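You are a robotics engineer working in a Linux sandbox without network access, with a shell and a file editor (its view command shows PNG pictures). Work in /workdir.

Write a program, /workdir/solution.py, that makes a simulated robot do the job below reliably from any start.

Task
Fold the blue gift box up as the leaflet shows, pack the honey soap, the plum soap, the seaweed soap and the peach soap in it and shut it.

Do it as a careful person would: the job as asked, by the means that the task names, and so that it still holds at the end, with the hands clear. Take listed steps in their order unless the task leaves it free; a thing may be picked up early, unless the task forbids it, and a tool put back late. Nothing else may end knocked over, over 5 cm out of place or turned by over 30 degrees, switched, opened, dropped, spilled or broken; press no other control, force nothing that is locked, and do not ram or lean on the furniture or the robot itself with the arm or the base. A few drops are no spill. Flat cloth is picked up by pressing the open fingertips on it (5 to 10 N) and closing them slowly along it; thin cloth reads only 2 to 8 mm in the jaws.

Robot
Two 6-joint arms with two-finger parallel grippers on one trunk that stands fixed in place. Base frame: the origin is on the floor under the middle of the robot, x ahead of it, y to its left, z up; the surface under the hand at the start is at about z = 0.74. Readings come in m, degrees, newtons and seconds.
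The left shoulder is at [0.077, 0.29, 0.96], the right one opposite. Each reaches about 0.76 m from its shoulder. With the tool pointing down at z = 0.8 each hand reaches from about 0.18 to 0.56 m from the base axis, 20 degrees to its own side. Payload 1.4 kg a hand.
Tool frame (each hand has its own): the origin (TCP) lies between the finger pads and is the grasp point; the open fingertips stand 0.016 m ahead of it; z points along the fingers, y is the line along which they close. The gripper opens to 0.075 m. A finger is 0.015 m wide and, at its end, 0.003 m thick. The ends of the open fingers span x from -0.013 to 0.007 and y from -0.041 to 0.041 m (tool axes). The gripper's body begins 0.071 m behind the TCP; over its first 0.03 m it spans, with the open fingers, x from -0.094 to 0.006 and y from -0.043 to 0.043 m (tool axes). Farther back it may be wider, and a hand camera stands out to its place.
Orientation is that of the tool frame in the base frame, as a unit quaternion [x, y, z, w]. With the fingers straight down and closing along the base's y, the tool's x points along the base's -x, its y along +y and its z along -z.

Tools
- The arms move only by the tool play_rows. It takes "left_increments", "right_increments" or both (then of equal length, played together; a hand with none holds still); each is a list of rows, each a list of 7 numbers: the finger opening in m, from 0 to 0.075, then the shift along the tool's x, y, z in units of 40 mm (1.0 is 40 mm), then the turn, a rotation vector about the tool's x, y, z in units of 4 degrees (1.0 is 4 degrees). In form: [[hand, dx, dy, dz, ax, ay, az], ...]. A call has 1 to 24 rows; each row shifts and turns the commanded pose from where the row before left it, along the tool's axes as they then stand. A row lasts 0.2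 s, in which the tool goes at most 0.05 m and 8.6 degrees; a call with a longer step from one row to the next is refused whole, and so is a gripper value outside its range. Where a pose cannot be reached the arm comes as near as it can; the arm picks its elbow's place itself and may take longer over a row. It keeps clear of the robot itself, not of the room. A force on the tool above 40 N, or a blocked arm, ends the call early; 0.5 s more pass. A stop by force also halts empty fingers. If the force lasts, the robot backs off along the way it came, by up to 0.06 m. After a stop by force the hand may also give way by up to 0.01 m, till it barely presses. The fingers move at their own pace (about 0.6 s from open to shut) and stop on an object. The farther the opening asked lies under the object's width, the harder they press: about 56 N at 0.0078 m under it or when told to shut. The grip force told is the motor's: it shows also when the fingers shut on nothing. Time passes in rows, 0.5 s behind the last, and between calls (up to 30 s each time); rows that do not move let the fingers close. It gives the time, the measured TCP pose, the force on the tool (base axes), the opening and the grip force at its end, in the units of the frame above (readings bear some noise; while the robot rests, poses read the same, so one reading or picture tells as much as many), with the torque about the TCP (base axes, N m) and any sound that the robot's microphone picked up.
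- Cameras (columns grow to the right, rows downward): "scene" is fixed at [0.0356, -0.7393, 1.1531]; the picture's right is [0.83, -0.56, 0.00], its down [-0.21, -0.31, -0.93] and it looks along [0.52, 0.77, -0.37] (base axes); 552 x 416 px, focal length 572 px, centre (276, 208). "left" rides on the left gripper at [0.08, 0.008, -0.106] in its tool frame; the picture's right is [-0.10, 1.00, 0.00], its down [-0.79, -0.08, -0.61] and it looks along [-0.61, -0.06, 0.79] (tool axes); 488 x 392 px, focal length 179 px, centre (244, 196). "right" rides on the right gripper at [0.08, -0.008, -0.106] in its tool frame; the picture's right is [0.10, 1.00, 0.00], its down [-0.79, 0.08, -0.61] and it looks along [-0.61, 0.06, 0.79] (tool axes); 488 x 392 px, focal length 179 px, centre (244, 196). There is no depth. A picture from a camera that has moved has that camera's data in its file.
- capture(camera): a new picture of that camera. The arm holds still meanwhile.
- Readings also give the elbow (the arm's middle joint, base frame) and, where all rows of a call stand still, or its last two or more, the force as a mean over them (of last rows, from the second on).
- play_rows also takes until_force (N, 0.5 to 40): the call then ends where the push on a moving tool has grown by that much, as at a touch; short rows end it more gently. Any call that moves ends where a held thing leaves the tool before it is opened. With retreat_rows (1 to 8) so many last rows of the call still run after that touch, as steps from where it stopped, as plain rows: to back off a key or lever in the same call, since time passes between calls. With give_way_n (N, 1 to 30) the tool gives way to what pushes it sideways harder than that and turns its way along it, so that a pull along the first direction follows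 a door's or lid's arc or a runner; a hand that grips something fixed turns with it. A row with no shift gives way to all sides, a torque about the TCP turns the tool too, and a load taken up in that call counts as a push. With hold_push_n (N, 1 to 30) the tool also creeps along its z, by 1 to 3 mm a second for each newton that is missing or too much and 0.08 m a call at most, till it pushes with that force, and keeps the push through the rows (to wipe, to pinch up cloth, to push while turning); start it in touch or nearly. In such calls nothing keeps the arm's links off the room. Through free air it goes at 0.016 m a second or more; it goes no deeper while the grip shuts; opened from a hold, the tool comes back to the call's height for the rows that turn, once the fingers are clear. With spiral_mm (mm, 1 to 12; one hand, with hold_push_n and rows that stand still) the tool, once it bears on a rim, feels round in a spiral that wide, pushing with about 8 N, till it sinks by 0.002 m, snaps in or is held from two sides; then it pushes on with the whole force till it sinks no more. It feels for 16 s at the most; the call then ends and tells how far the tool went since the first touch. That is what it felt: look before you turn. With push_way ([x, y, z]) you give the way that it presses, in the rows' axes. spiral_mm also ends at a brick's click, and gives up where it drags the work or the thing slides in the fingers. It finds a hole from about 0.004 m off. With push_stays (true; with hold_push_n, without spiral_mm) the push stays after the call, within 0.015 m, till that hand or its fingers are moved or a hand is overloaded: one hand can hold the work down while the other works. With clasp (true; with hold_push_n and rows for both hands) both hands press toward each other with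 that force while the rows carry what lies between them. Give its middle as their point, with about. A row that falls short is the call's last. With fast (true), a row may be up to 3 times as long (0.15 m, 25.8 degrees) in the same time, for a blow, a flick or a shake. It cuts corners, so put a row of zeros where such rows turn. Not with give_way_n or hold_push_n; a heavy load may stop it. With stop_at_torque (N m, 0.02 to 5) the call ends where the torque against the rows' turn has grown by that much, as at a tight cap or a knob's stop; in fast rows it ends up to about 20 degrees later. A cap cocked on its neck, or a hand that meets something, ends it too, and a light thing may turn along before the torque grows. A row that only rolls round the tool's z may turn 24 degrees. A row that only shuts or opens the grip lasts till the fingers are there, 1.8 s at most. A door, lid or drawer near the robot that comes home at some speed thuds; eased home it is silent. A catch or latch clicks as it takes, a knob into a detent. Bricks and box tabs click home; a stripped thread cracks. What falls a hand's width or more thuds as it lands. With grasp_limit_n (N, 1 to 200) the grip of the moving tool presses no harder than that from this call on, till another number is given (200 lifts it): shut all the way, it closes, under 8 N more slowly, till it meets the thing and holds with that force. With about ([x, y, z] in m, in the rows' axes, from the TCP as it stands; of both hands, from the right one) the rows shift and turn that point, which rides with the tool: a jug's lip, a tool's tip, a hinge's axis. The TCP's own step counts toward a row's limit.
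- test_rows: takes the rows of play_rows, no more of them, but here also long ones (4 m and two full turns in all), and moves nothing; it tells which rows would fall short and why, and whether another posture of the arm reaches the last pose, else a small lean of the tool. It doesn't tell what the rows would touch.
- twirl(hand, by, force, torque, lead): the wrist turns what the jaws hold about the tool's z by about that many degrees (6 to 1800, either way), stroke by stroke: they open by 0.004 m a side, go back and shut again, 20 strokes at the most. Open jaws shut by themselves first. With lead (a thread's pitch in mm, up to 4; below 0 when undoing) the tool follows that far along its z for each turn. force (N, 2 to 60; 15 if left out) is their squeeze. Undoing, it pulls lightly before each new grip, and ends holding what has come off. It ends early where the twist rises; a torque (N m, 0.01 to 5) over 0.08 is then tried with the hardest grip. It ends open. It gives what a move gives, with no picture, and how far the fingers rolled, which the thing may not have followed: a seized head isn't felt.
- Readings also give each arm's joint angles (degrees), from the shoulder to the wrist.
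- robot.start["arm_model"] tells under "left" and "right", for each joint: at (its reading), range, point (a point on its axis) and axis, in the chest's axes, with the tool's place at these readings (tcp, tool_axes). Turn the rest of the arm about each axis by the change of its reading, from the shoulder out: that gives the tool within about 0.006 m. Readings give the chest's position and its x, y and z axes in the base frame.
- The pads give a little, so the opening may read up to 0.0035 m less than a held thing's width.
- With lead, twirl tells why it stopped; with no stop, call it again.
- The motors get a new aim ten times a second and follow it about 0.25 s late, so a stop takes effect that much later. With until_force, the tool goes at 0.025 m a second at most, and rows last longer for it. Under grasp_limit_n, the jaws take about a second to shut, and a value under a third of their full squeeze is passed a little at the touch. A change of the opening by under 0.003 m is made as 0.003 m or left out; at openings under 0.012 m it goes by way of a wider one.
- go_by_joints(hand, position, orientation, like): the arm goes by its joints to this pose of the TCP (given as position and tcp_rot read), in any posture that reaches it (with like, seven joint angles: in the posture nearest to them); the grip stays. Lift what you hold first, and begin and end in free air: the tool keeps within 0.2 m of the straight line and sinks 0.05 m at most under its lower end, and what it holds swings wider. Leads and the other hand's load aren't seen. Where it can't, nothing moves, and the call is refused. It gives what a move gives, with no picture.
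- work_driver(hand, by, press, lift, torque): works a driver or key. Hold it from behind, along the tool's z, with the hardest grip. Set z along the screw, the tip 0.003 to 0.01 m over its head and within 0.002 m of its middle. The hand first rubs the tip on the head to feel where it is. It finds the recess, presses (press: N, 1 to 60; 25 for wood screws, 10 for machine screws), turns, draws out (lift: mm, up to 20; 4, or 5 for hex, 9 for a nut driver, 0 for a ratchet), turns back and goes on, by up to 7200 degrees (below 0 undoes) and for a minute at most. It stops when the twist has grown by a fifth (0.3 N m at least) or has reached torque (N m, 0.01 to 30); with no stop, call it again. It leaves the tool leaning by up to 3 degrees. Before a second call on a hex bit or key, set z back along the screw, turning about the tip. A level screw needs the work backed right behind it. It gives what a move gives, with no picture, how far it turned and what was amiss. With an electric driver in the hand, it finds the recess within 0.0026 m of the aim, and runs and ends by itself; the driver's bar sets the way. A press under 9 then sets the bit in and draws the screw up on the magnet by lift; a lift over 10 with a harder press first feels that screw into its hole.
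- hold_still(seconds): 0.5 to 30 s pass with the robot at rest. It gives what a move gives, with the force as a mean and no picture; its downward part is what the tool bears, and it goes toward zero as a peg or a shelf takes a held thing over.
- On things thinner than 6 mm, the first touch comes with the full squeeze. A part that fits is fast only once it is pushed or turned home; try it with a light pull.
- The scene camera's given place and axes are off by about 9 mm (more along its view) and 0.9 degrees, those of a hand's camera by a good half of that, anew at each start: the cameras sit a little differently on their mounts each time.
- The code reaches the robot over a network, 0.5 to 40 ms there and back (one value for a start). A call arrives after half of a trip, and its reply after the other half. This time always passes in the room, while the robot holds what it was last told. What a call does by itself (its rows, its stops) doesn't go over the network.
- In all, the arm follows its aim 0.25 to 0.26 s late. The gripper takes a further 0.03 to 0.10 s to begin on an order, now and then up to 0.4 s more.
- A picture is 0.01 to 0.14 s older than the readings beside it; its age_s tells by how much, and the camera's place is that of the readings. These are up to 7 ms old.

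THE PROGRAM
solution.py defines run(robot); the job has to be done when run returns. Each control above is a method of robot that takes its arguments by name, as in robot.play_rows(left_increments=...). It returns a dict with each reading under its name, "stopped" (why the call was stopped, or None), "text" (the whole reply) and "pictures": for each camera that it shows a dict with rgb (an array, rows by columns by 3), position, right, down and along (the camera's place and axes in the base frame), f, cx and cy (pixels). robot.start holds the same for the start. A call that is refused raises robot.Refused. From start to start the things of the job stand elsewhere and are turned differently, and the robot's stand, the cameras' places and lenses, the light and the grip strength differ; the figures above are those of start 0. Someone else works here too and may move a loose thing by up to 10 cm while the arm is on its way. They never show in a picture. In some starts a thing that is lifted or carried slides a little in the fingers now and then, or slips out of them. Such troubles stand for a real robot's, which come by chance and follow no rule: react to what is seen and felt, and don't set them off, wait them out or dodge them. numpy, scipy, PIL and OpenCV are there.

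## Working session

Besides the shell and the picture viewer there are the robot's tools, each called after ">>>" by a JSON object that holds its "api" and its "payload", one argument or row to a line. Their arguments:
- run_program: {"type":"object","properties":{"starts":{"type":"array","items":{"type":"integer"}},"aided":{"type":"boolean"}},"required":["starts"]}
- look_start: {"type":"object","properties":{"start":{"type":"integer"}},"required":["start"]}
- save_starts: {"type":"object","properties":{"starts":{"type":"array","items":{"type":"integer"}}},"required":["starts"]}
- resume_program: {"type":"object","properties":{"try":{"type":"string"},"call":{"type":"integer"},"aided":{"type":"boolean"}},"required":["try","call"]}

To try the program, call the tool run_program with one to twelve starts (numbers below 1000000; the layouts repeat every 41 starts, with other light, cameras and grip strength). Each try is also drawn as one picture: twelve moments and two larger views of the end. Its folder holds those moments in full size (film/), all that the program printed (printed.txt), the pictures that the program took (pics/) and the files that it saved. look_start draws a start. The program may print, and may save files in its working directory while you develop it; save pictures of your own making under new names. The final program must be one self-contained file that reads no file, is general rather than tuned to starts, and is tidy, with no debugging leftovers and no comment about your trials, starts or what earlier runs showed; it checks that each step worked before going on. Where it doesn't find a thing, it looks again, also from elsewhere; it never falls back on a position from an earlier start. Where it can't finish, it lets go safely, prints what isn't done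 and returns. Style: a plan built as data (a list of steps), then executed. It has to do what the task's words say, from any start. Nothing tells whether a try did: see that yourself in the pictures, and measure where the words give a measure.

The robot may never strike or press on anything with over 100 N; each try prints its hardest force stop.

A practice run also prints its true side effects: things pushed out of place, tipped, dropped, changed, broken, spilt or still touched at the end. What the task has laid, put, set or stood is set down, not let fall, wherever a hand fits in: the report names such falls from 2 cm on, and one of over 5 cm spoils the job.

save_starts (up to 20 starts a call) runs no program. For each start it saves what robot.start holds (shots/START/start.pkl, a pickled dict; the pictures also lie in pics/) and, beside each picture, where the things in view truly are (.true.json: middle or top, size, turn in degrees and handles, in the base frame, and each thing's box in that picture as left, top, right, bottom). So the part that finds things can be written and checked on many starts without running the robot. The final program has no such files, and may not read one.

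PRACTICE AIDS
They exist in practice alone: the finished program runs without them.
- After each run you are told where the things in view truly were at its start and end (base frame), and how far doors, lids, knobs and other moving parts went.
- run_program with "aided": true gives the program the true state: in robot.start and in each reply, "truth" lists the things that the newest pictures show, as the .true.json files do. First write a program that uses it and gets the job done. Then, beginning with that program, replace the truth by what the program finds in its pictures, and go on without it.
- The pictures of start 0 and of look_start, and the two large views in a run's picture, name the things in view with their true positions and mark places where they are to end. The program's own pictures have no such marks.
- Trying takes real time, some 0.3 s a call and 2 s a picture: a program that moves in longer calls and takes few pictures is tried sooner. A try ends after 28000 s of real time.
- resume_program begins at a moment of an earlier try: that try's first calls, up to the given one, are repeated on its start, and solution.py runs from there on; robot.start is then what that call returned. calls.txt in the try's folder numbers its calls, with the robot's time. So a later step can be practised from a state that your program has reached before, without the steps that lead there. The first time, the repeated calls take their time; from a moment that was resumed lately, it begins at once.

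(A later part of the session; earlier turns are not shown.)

```bash
cd /workdir && wc -l dev/*.py && cat dev/steps.py | sed -n 1,420p
```

```text
    15 dev/a_cal.py
    18 dev/a_cal2.py
    23 dev/a_cal3.py
   266 dev/core.py
     9 dev/des.py
   120 dev/devtail.py
    93 dev/dry.py
    29 dev/e1.py
    57 dev/fitcoll.py
    32 dev/h0.py
    11 dev/hist.py
    34 dev/kin.py
    68 dev/lib0.py
   121 dev/lib1.py
    14 dev/mk.py
    48 dev/model.py
    37 dev/opt.py
    20 dev/rect.py
     5 dev/rect2.py
    17 dev/relook.py
    25 dev/sheet.py
    21 dev/soaptest.py
   972 dev/steps.py
   504 dev/steps_v1.py
   842 dev/steps_v2.py
    14 dev/stress.py
    11 dev/t1.py
    32 dev/t2.py
    40 dev/t3.py
    26 dev/t4.py
    13 dev/t5.py
    18 dev/top.py
    23 dev/v0.py
    75 dev/vis0.py
   400 dev/vision.py
    40 dev/vl.py
    22 dev/x_cal.py
    25 dev/x_pry.py
    12 dev/x_t.py
  4152 total


def lean(out=0, forward=0, yaw=0):
    """A left hand's turn: its body leans outward, its tip points forward, its slanted flank is turned inward."""
    return ry(-forward) @ rx(-out) @ rz(-yaw) @ DOWN


FORWARD, INWARD, UP = vec(1, 0, 0), vec(0, -1, 0), vec(0, 0, 1)
WORKPLACE = vec(0.385, 0, BOARD)
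OPEN = 0.075
AJAR = 17


def sided(hand, origin, axes, p, R, grip=0.0, at=TIP, push=(0, 0, 0)):
    """A waypoint in that frame, given as for the left hand and mirrored for the right."""
    M = np.eye(3) if hand == 'left' else MIRROR
    return Way(origin + axes @ M @ p, axes @ M @ R @ M, grip, M @ at, axes @ M @ push)


def at_workplace(hand, p, R, grip=0.0):
    return sided(hand, WORKPLACE, np.eye(3), p, R, grip)


class Job:
    """The robot and what it knows of the box."""

    def __init__(self, robot):
        self.rig, self.sight = Rig(robot), Sight()
        self.far, self.slots, self.taken = 0.0, [0.062, 0.0205, -0.0205, -0.062], {}

    def way(self, hand, *args, **named):
        """A waypoint in the box's frame."""
        return sided(hand, *self.sight.pose(), *args, **named)

    def local(self, p):
        origin, axes = self.sight.pose()
        return (p - origin) @ axes

    def move(self, hand, ways, **options):
        self.rig.move({hand: ways}, **options)

    def view(self, camera):
        self.rig.last = {**self.rig.last, **self.rig.robot.capture(camera=camera)}
        picture = self.rig.last['pictures'][camera]
        if camera not in self.sight.casts:
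            self.sight.casts[camera] = colour_cast(picture['rgb'])
        view = View(self.rig, camera, picture, self.sight.casts[camera])
        view.place(self.sight.errors[camera])
        view.mask_arms()
        return view

    def look(self, folds=(), moved=0.01, enough=0.7):
        """Finds the box again. folds tells, for those that were worked, the angle to expect and the range to search."""
        sight, folds, views = self.sight, dict(folds), [self.view(camera) for camera in CAMERAS]
        doubt = np.r_[moved, moved, 300 * moved, [10 if fold in folds else 2 for fold in FOLDS]]
        for fold, (angle, *_) in folds.items():
            sight[fold] = angle
        expected, fits, ranges = sight.box.copy(), [], {fold: limits for fold, (_, *limits) in folds.items() if limits}
        while len(fits) < 2 and not any(quality > enough for _, quality, _ in fits):
            sight.box = expected.copy()
            if fits:
                sight.search(views, folds)
                sight.scan(views, ranges, folds)
            sight.fit(views, doubt, (24, 16, 10, 6))
            sight.scan(views, ranges)
            sight.fit(views, doubt, (8, 6, 4, 3))
            points, shown, _ = sight.support(views).sum(1)
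            fits.append((sight.agreement(views), shown / (points + 10), sight.box))
        _, quality, sight.box = max(fits, key=lambda fit: fit[0])
        if quality < 0.5:
            sight.box = expected
            raise Trouble('the box is not where it was expected')
        return views

    def expect(self, fold, low, high):
        if not low <= self.sight[fold] <= high:
            raise Trouble('the %s stands at %.0f degrees' % (fold, self.sight[fold]))

    def pinch(self, hand, way, force, thickest=0.004):
        """Shuts the fingers and makes sure that card is between them."""
        self.move(hand, [way.but(grip=0)] * 6, squeeze=force)
        if not 0.0005 < self.rig.opening(hand) < thickest:
            raise Trouble('the %s hand missed the card' % hand)


# Getting ready
SURVEY = [((0.0, 0.15, 0.2), (10, 28, 0)), ((0.07, 0.12, 0.12), (25, 35, 45)), ((-0.01, 0.1, 0.1), (35, 10, 90)),
          ((0.05, 0.15, 0.13), (45, 30, 60)), ((0.0, 0.2, 0.1), (55, 12, 0)), ((0.0, 0.13, 0.13), (20, 50, 20)),
          ((0.04, 0.18, 0.09), (-3, 18, 30)), ((-0.02, 0.1, 0.08), (25, 0, 60))]


def survey(job):
    """Looks at the flat blank from many sides. That finds it, and tells the errors of the cameras and arms."""
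    sight, doubt, views = job.sight, np.r_[0.02, 0.02, 5, [0.01] * len(FOLDS)], []
    for p, turn in SURVEY:
        job.rig.move({hand: at_workplace(hand, p, lean(*turn), OPEN) for hand in HANDS}, step=0.04)
        views += [job.view(camera) for camera in (HANDS if views else CAMERAS)]
    for first in (3, 7, len(views)):
        sight.box[:3] = find_blank(views[:first])
        for count in (first, len(views)):
            sight.fit(views[:count], doubt, (24, 24, 16, 16, 10, 6, 4, 3, 3), calibrate=True)
        expected, shown, _ = sight.support(views).sum(1)
        if shown > 0.8 * expected + 200:
            break
    else:
        raise Trouble('the blank is not to be seen')
    for hand in HANDS:
        job.rig.arm[hand].errors = sight.errors[hand][6:]
        job.rig.sync(hand, OPEN)
    origin, axes = sight.pose()
    corners = origin + OUTLINE @ axes.T
    job.far = max(corners[:, 0].max(), np.median([board_end(view, corners.mean(0)) for view in views[:5]])) + 0.012


PIVOT, NEAREST = vec(0.046, 0, 0), 0.185
SPOTS = [vec(x, y, CARD) for x, y in both_sides([(-0.086, 0), (-0.08, 0.114), (0, 0.126), (0.08, 0.114), (0.175, 0.112), (0.175, 0)])]


def course(job, flat=True):
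    """The places (origin, yaw) that take the box to the workplace, clear of the robot and of what stands behind the board."""
    origin, axes = job.sight.pose()
    start, first, places = origin + axes @ PIVOT, wrap(job.sight.box[2]), []
    for part in np.linspace(0, 1, 3 + int(abs(first) / 9)):
        yaw = first * (1 - part)
        origin = start + part * (WORKPLACE + PIVOT - start) - rz(yaw) @ PIVOT
        if part and flat:
            reach = OUTLINE @ rz(yaw)[0]
            origin[0] = min(max(origin[0], NEAREST - reach.min()), job.far - reach.max())
        places.append((origin, yaw))
    return places


def slide(job, flat=True):
    """Slides and turns the box to the workplace under two fingertips."""
    for attempt in range(9):
        places = course(job, flat)
        (origin, yaw), goal = places[0], places[-1][0]
        if max(abs(yaw) / 2, np.linalg.norm(goal - origin) / 0.006) < 1 + 0.12 * attempt:
            return
        places = [place for place in places if abs(place[1] - yaw) < 50]
        half = rz(-(yaw + places[-1][1]) / 2)
        drag(job, places, {h: min(SPOTS, key=lambda spot: np.linalg.norm(spot - PIVOT - half @ (-0.035, 0.125 * SIDE[h], 0)))
                           for h in HANDS})
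        job.rig.move({h: job.rig.way[h].but(0.07 * UP + (0, 0.02 * SIDE[h], 0)) for h in HANDS})
        job.look()
    raise Trouble('the box would not slide into place')


def drag(job, places, spots):
    """Takes the box through these places by two spots of it, and draws on till it is seen at the last."""
    def tip(hand, p):
        out = np.interp(p[1] * SIDE[hand], (0, 0.12), (25, 15))
        return at_workplace(hand, vec(0, 0, 0), lean(out, np.interp(p[0], (0.3, 0.6), (6, 26)), 45)).but(p=p)

    def drawing(way, shift):
        return way.but(push=down + 4.2 * shift / max(np.linalg.norm(shift), 0.004))

    rig, down = job.rig, -6 * UP
    paths = {h: [tip(h, o + rz(a) @ spots[h]) for o, a in places] for h in HANDS}
    rig.move({h: [p[0].but(0.08 * UP - 0.02 * p[0].R[:, 2]), p[0].but(0.015 * UP)] for h, p in paths.items()})
    rig.move({h: [p[0], p[0].but(push=down)] for h, p in paths.items()}, step=0.005)
    rig.move({h: [drawing(p[0], p[1].p - p[0].p)] + [drawing(b, b.p - a.p) for a, b in zip(p, p[1:])] for h, p in paths.items()}, step=0.012)
    job.sight.box[:3] = *places[-1][0][:2], places[-1][1]
    for attempt in range(3):
        job.look(moved=0.02)
        origin, axes = job.sight.pose()
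        short = {h: p[-1].p - origin - axes @ spots[h] for h, p in paths.items()}
        rests = {h: p[-1].but((rig.point(h) - p[-1].p) * (1, 1, 0)) for h, p in paths.items()}
        if attempt == 2 or not 0.005 < max(map(np.linalg.norm, short.values())) < 0.04:
            break
        rig.move({h: drawing(rests[h].but((1 + 0.7 * attempt) * short[h]), short[h]) for h in HANDS}, step=0.006)
    rig.move({h: [w.but(push=down), w, w.but(0.03 * UP)] for h, w in rests.items()})


BESIDE = [((0.08, 0.31, 0.17), (0, 30, 0)), ((0.02, 0.31, 0.17), (0, 17, 0)), ((-0.06, 0.29, 0.15), (0, -4, 0))]
ELSEWHERE = [((0.08, 0.43, 0.17), (0, 30, 0)), ((-0.03, 0.43, 0.17), (0, 5, 0)), ((0.0, 0.24, 0.19), (12, 30, 30)), ((-0.04, 0.06, 0.13), (10, 0, 75))]


def look_for_soaps(job, hand, places=BESIDE):
    """Looks about with this hand. Returns where the soaps lie that show, and the views."""
    views = []
    for p, turn in places:
        job.move(hand, at_workplace(hand, p, lean(*turn), OPEN), step=0.04)
        views.append(job.view(hand))
    if places is ELSEWHERE:
        job.move(hand, at_workplace(hand, (-0.04, 0.27, 0.15), lean(0, 0, 50), OPEN))
    return soaps_in(views), views


def soaps_in(views):
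    soaps = {name: SoapFinder(views, name).lying(BOARD) for name in SOAPS}
    return {name: x for name, x in soaps.items() if x is not None}


def needed_ground(job, flat):
    """The cells where no soap's middle may lie: where the blank will pass, and where the hands come low."""
    taken = np.zeros(GROUND.shape[:2], np.uint8)
    places = course(job) if flat else [(job.sight.pose()[0], 0)]
    for origin, yaw in places:
        draw_blank(taken, GROUND[0, 0], origin, yaw)
    x, y = np.moveaxis(GROUND - places[-1][0], 2, 0)[:2]
    hands = (abs(x) < 0.07) & (abs(y) < 0.335) | (x < (0.23 if flat else 0)) & (abs(y) < 0.275)
    return hands | (cv2.distanceTransform(1 - taken, cv2.DIST_L2, 5) * CELL < 0.045)


def cell_of(p):
    return tuple(((p[:2] - GROUND[0, 0, :2]) / CELL).round().astype(int))


def make_room(job, hand):
    """Sets the soaps aside that lie in the way on this hand's side."""
    needed = needed_ground(job, True)
    for _ in range(6):
        soaps, views = look_for_soaps(job, hand)
        name = next((name for name, x in soaps.items() if x[1] * SIDE[hand] > 0 and needed[cell_of(x)]), None)
        if name is None:
            return park(job, hand)
        set_aside(job, hand, name, soaps, views, needed)
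    raise Trouble('the soaps could not be set aside')


def set_aside(job, hand, name, soaps, views, needed):
    """Takes a soap to an even, free spot within easy reach."""
    def unevenness(view):
        (_, light, free), patch = view.ground(), np.ones((19, 19))
        return 0.2 * np.clip(cv2.dilate(light, patch) - cv2.erode(light, patch) - 0.15, 0, 0.5) + 0.3 * (free < 0.99)

    cost = np.linalg.norm(GROUND[..., :2] - (0.42, 0.3 * SIDE[hand]), axis=2) + np.min([unevenness(view) for view in views], 0)
    cost += cv2.dilate(needed.astype(np.float32), np.ones((7, 7)))
    for other in soaps.keys() - {name}:
        cost += np.linalg.norm(GROUND[..., :2] - soaps[other][:2], axis=2) < 0.095
    spot = GROUND[np.unravel_index(cost.argmin(), cost.shape)]
    puts = [Way(spot + 0.004 * UP, rz(-yaw * SIDE[hand]) @ lean(0, tilt), at=PAD) for yaw in (0, 70) for tilt in (0, 15, 30, -15)]
    put = pick(job, hand, name, soaps, views, puts, (0, 180, 90, 270))
    if put:
        job.move(hand, put.but(0.06 * UP))
        if holds_soap(job, hand):
            set_down(job, hand, put.but((TABLE - BOARD) * UP), job.taken[hand].grip)


PAD = vec(-0.003, 0, 0.016)
FINGERS = np.array([(x, y, -0.014) for x in (-0.022, -0.006, 0.01) for y in (0, 0.009)])


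def clearance(way, soaps):
    """The gap in millimetres between the open fingers and the nearest of these soaps."""
    finger = FINGERS + (0, way.grip / 2, 0)
    points = way.p + np.r_[finger, finger @ MIRROR] @ way.R.T
    gaps = [(abs((points - (*x[:2], 0)) @ rz(x[2]))[:, :2] - SOAP_SIZE / 2).max(1).min() for x in soaps]
    return 1000 * min(gaps, default=1)


def best_grip(job, hand, name, soaps, puts, spins=(0, 180)):
    """Of the ways to take a soap and put it as in one of puts, the best: the room it leaves, how to take and to put it."""
    def options():
        for put in puts:
            for spin in spins:
                turn = wrap(soap[2] + spin - math.degrees(math.atan2(put.R[1, 1], put.R[0, 1])))
                take = Way(vec(*soap[:2], soap[3] + 0.004), rz(turn) @ put.R, at=PAD)
                room = job.rig.margin(hand, [take.but(0.075 * UP), take, put.but(0.08 * UP), put])
                for play in (0.021, 0.013):
                    take = take.but(grip=min(OPEN, SOAP_SIZE[spin // 90 % 2] + play))
                    gap = clearance(take, [x for other, x in soaps.items() if other != name])
                    yield (min(15, room) + 4 * min(5, gap) + 300 * play - 30 * take.R[2, 2] - 0.02 * abs(turn) - 100 * (room < 0),
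                           min(room, gap + 1), take, put)
    soap = soaps[name]
    return max(options(), key=lambda option: option[0])[1:]


def pick(job, hand, name, soaps, views, puts, spins=(0, 180)):
    """Takes a soap up, after a closer look from above. Tells how to put it, or None if it is not in hand."""
    for _ in range(3):
        soap, (_, take, put) = soaps[name], best_grip(job, hand, name, soaps, puts, spins)
        job.move(hand, take.but(0.07 * UP, grip=OPEN))
        view = job.view(hand)
        seen = SoapFinder([view], name).lying(BOARD)
        if seen is None:
            return None
        if np.linalg.norm(seen[:2] - soap[:2]) < 0.02 and abs(sin(seen[2] - soap[2])) < 0.3:
            break
        soaps, views = {**soaps, name: seen}, [view]
    else:
        return None
    finder = SoapFinder(views + [view], name)
    seen[3] = max((BOARD, TABLE), key=lambda floor: finder.settle(vec(*seen[:3], floor))[0])
    seen = SoapFinder([view], name).settle(seen)[2]
    take = take.but(p=vec(*seen[:2], seen[3] + 0.004), R=rz(wrap(2 * (seen[2] - soap[2])) / 2) @ take.R)
    follow(job, hand, [take.but(0.035 * UP), take])
    take = job.taken[hand] = job.rig.way[hand]
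    job.move(hand, [take.but(grip=0)] * 6, squeeze=15)
    job.move(hand, take.but(0.07 * UP, grip=0), step=0.015)
    return put if holds_soap(job, hand) else None


def holds_soap(job, hand):
    if job.rig.way[hand].grip or not 0.03 < job.rig.opening(hand) < 0.058:
        job.taken.pop(hand, None)
    return hand in job.taken


def set_down(job, hand, put, opening):
    job.move(hand, [put, put.but(push=-2 * UP)])
    rest = put.but((job.rig.point(hand) - put.p) * UP, grip=opening)
    del job.taken[hand]
    job.move(hand, [rest] * 3 + [rest.but(0.08 * UP)])


# Folding
def press(job, hand, p, R, force=18, side=(0, 0)):
    spot = job.way(hand, (*p, CARD), R)
    job.move(hand, [spot.but(0.07 * UP - 0.04 * spot.R[:, 2]), spot.but(0.015 * UP)])
    job.move(hand, [spot, job.way(hand, (*p, CARD), R, push=(*side, -force))], step=0.005)


def back_off(job, hand, by=0.07, up=0.03):
    now = job.rig.way[hand].but(push=(0, 0, 0))
    job.move(hand, [now, now.but(up * UP - by * now.R[:, 2])], newton=6)


def bear(job, hand, force):
    job.move(hand, job.rig.way[hand].but(push=-force * UP), newton=5)


def park(job, *hands):
    """Takes hands aside, to where their cameras see the box."""
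    ways = {hand: at_workplace(hand, (0.05, 0.24, 0.16), lean(10, 20, 12)) for hand in hands}
    job.rig.move({hand: [way.but(grip=job.rig.way[hand].grip), way] for hand, way in ways.items()})


def follow(job, hand, ways, most=0.015, **options):
    """Goes from waypoint to waypoint and makes up for what the soft arm trails."""
    lead = vec(0, 0, 0)
    for way in ways:
        job.move(hand, way.but(lead), **options)
        lead += 0.8 * (way.p - job.rig.point(hand))
        lead *= most / max(most, np.linalg.norm(lead))


def sideways(job, hand, by):
    return job.sight.pose()[1] @ (0, SIDE[hand] * by, 0)


def swing(job, hand, crease, inward, angle, radius, R, along=0.0, across=0.0, grip=0.0, at=TIP, normal=UP):
    """The waypoint at a flap's face, pushing toward its crease (along) and onto its face (across)."""
    radial = -cos(angle) * inward + sin(angle) * normal
    tangent = sin(angle) * inward + cos(angle) * normal
    return job.way(hand, crease + radius * radial, R, grip, at, across * tangent - along * radial)


def stroke_edge(job, hand, crease, inward, radius, back, stages):
    """Presses the fingertips on a flap's edge and draws it up. Tells how many stages the edge stayed with them."""
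    rig, R = job.rig, lean(back, 20)
    at = min((vec(x, y, 0.016) for x in (-0.003, 0.007) for y in (-0.003, 0.003)), key=lambda c: R @ c @ (UP - 0.5 * inward))

    def flat(gap, z, forward=0, down=0):
        return job.way(hand, crease - (radius + gap) * inward + z * UP, R, 0, at, forward * inward - down * UP)

    def overshoot():
        way = rig.way[hand]
        return (rig.point(hand) - way.p) @ (job.way(hand, crease, R).p - way.p) / radius

    job.move(hand, [flat(0.025, 0.035), flat(0.015, 0.012)])
    job.move(hand, [flat(0.015, 0, 0, 5), flat(-0.01, -0.003, 1, 5), flat(0, 0, stages[0][0][1], 5)], step=0.006, newton=2)
    most, angle, held = overshoot() + 0.009, 0, 0
    for stage in stages:
        job.move(hand, [swing(job, hand, crease, inward, a, radius, R, force, min(3.2, 0.6 + a / 4), at=at) for a, force in stage], newton=2)
        angle = stage[-1][0]
        if overshoot() > most:
            break
        held += 1
    job.move(hand, [swing(job, hand, crease, inward, a, radius + d, R, at=at) for a, d in ((angle, 0.008), (max(angle - 15, 15), 0.03))], newton=4)
    return held


def pry(job, hand, flap, crease, radius):
    """Lifts a flat flap by friction on its edge, far enough to stay ajar."""
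    lift = [[(a, 8) for a in range(2, 21, 2)], [(a, 8) for a in range(23, 45, 3)]]
    widen = [[(a, min(6, 8 - a / 10)) for a in range(3, 70, 4)]]
    for back in (-5, -1, 3, -8, 8, -3, 12, 1) * 2:
        lifted = stroke_edge(job, hand, crease, INWARD, radius, back, lift)
        if lifted:
            stroke_edge(job, hand, crease, INWARD, radius, 18, widen)
        job.move(hand, job.way(hand, crease - (radius + 0.025) * INWARD + 0.06 * UP, lean(15, 20)))
        job.look({flap: (25 if lifted else 0, 0, 70)}, moved=0.004)
        if job.sight[flap] > AJAR:
            return
    raise Trouble('the %s would not lift' % flap)


def pry_side(job, hand):
    if job.sight[hand + ' inner'] > AJAR:
        return
    park(job, hand)
    press(job, OTHER[hand], (0.0, 0.0), lean(38, 0, 30), 20, side=(0, -4))
    pry(job, hand, hand + ' inner', vec(0, 0.1606, 0), 0.06)
    back_off(job, OTHER[hand])
    park(job, OTHER[hand])


def pry_wing(job):
    if job.sight['right wing'] > AJAR:
        return
    job.move('right', job.way('right', (0.12, 0.2, 0.1), lean(0, 20)))
    press(job, 'left', (0.18, 0.03), lean(38, 20, 20), 20, side=(0, -4))
    pry(job, 'right', 'right wing', vec(0.188, 0.0878, 0), 0.048)
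    back_off(job, 'left')


def raise_back(job):
    """Takes the lifted wing between the fingers and swings lid and back wall up by it, so that they stay ajar."""
    hand, hinge = 'right', DEPTH * FORWARD
    R = rx(-50) @ lean(0, np.interp(job.sight.box[0], (0.34, 0.39), (2, 11)))

    def hold(angle=0, grip=0.0, y=0.103, z=0.013):
        p = hinge + ry(-angle) @ (0.116, y, z)
        return job.way(hand, p, ry(-0.9 * angle) @ R, grip, vec(0.002, grip / 2, 0.016))

    if job.sight['back'] > 14:
        return
    press(job, 'left', (-0.01, 0.06), lean(38, 5, 30))
```

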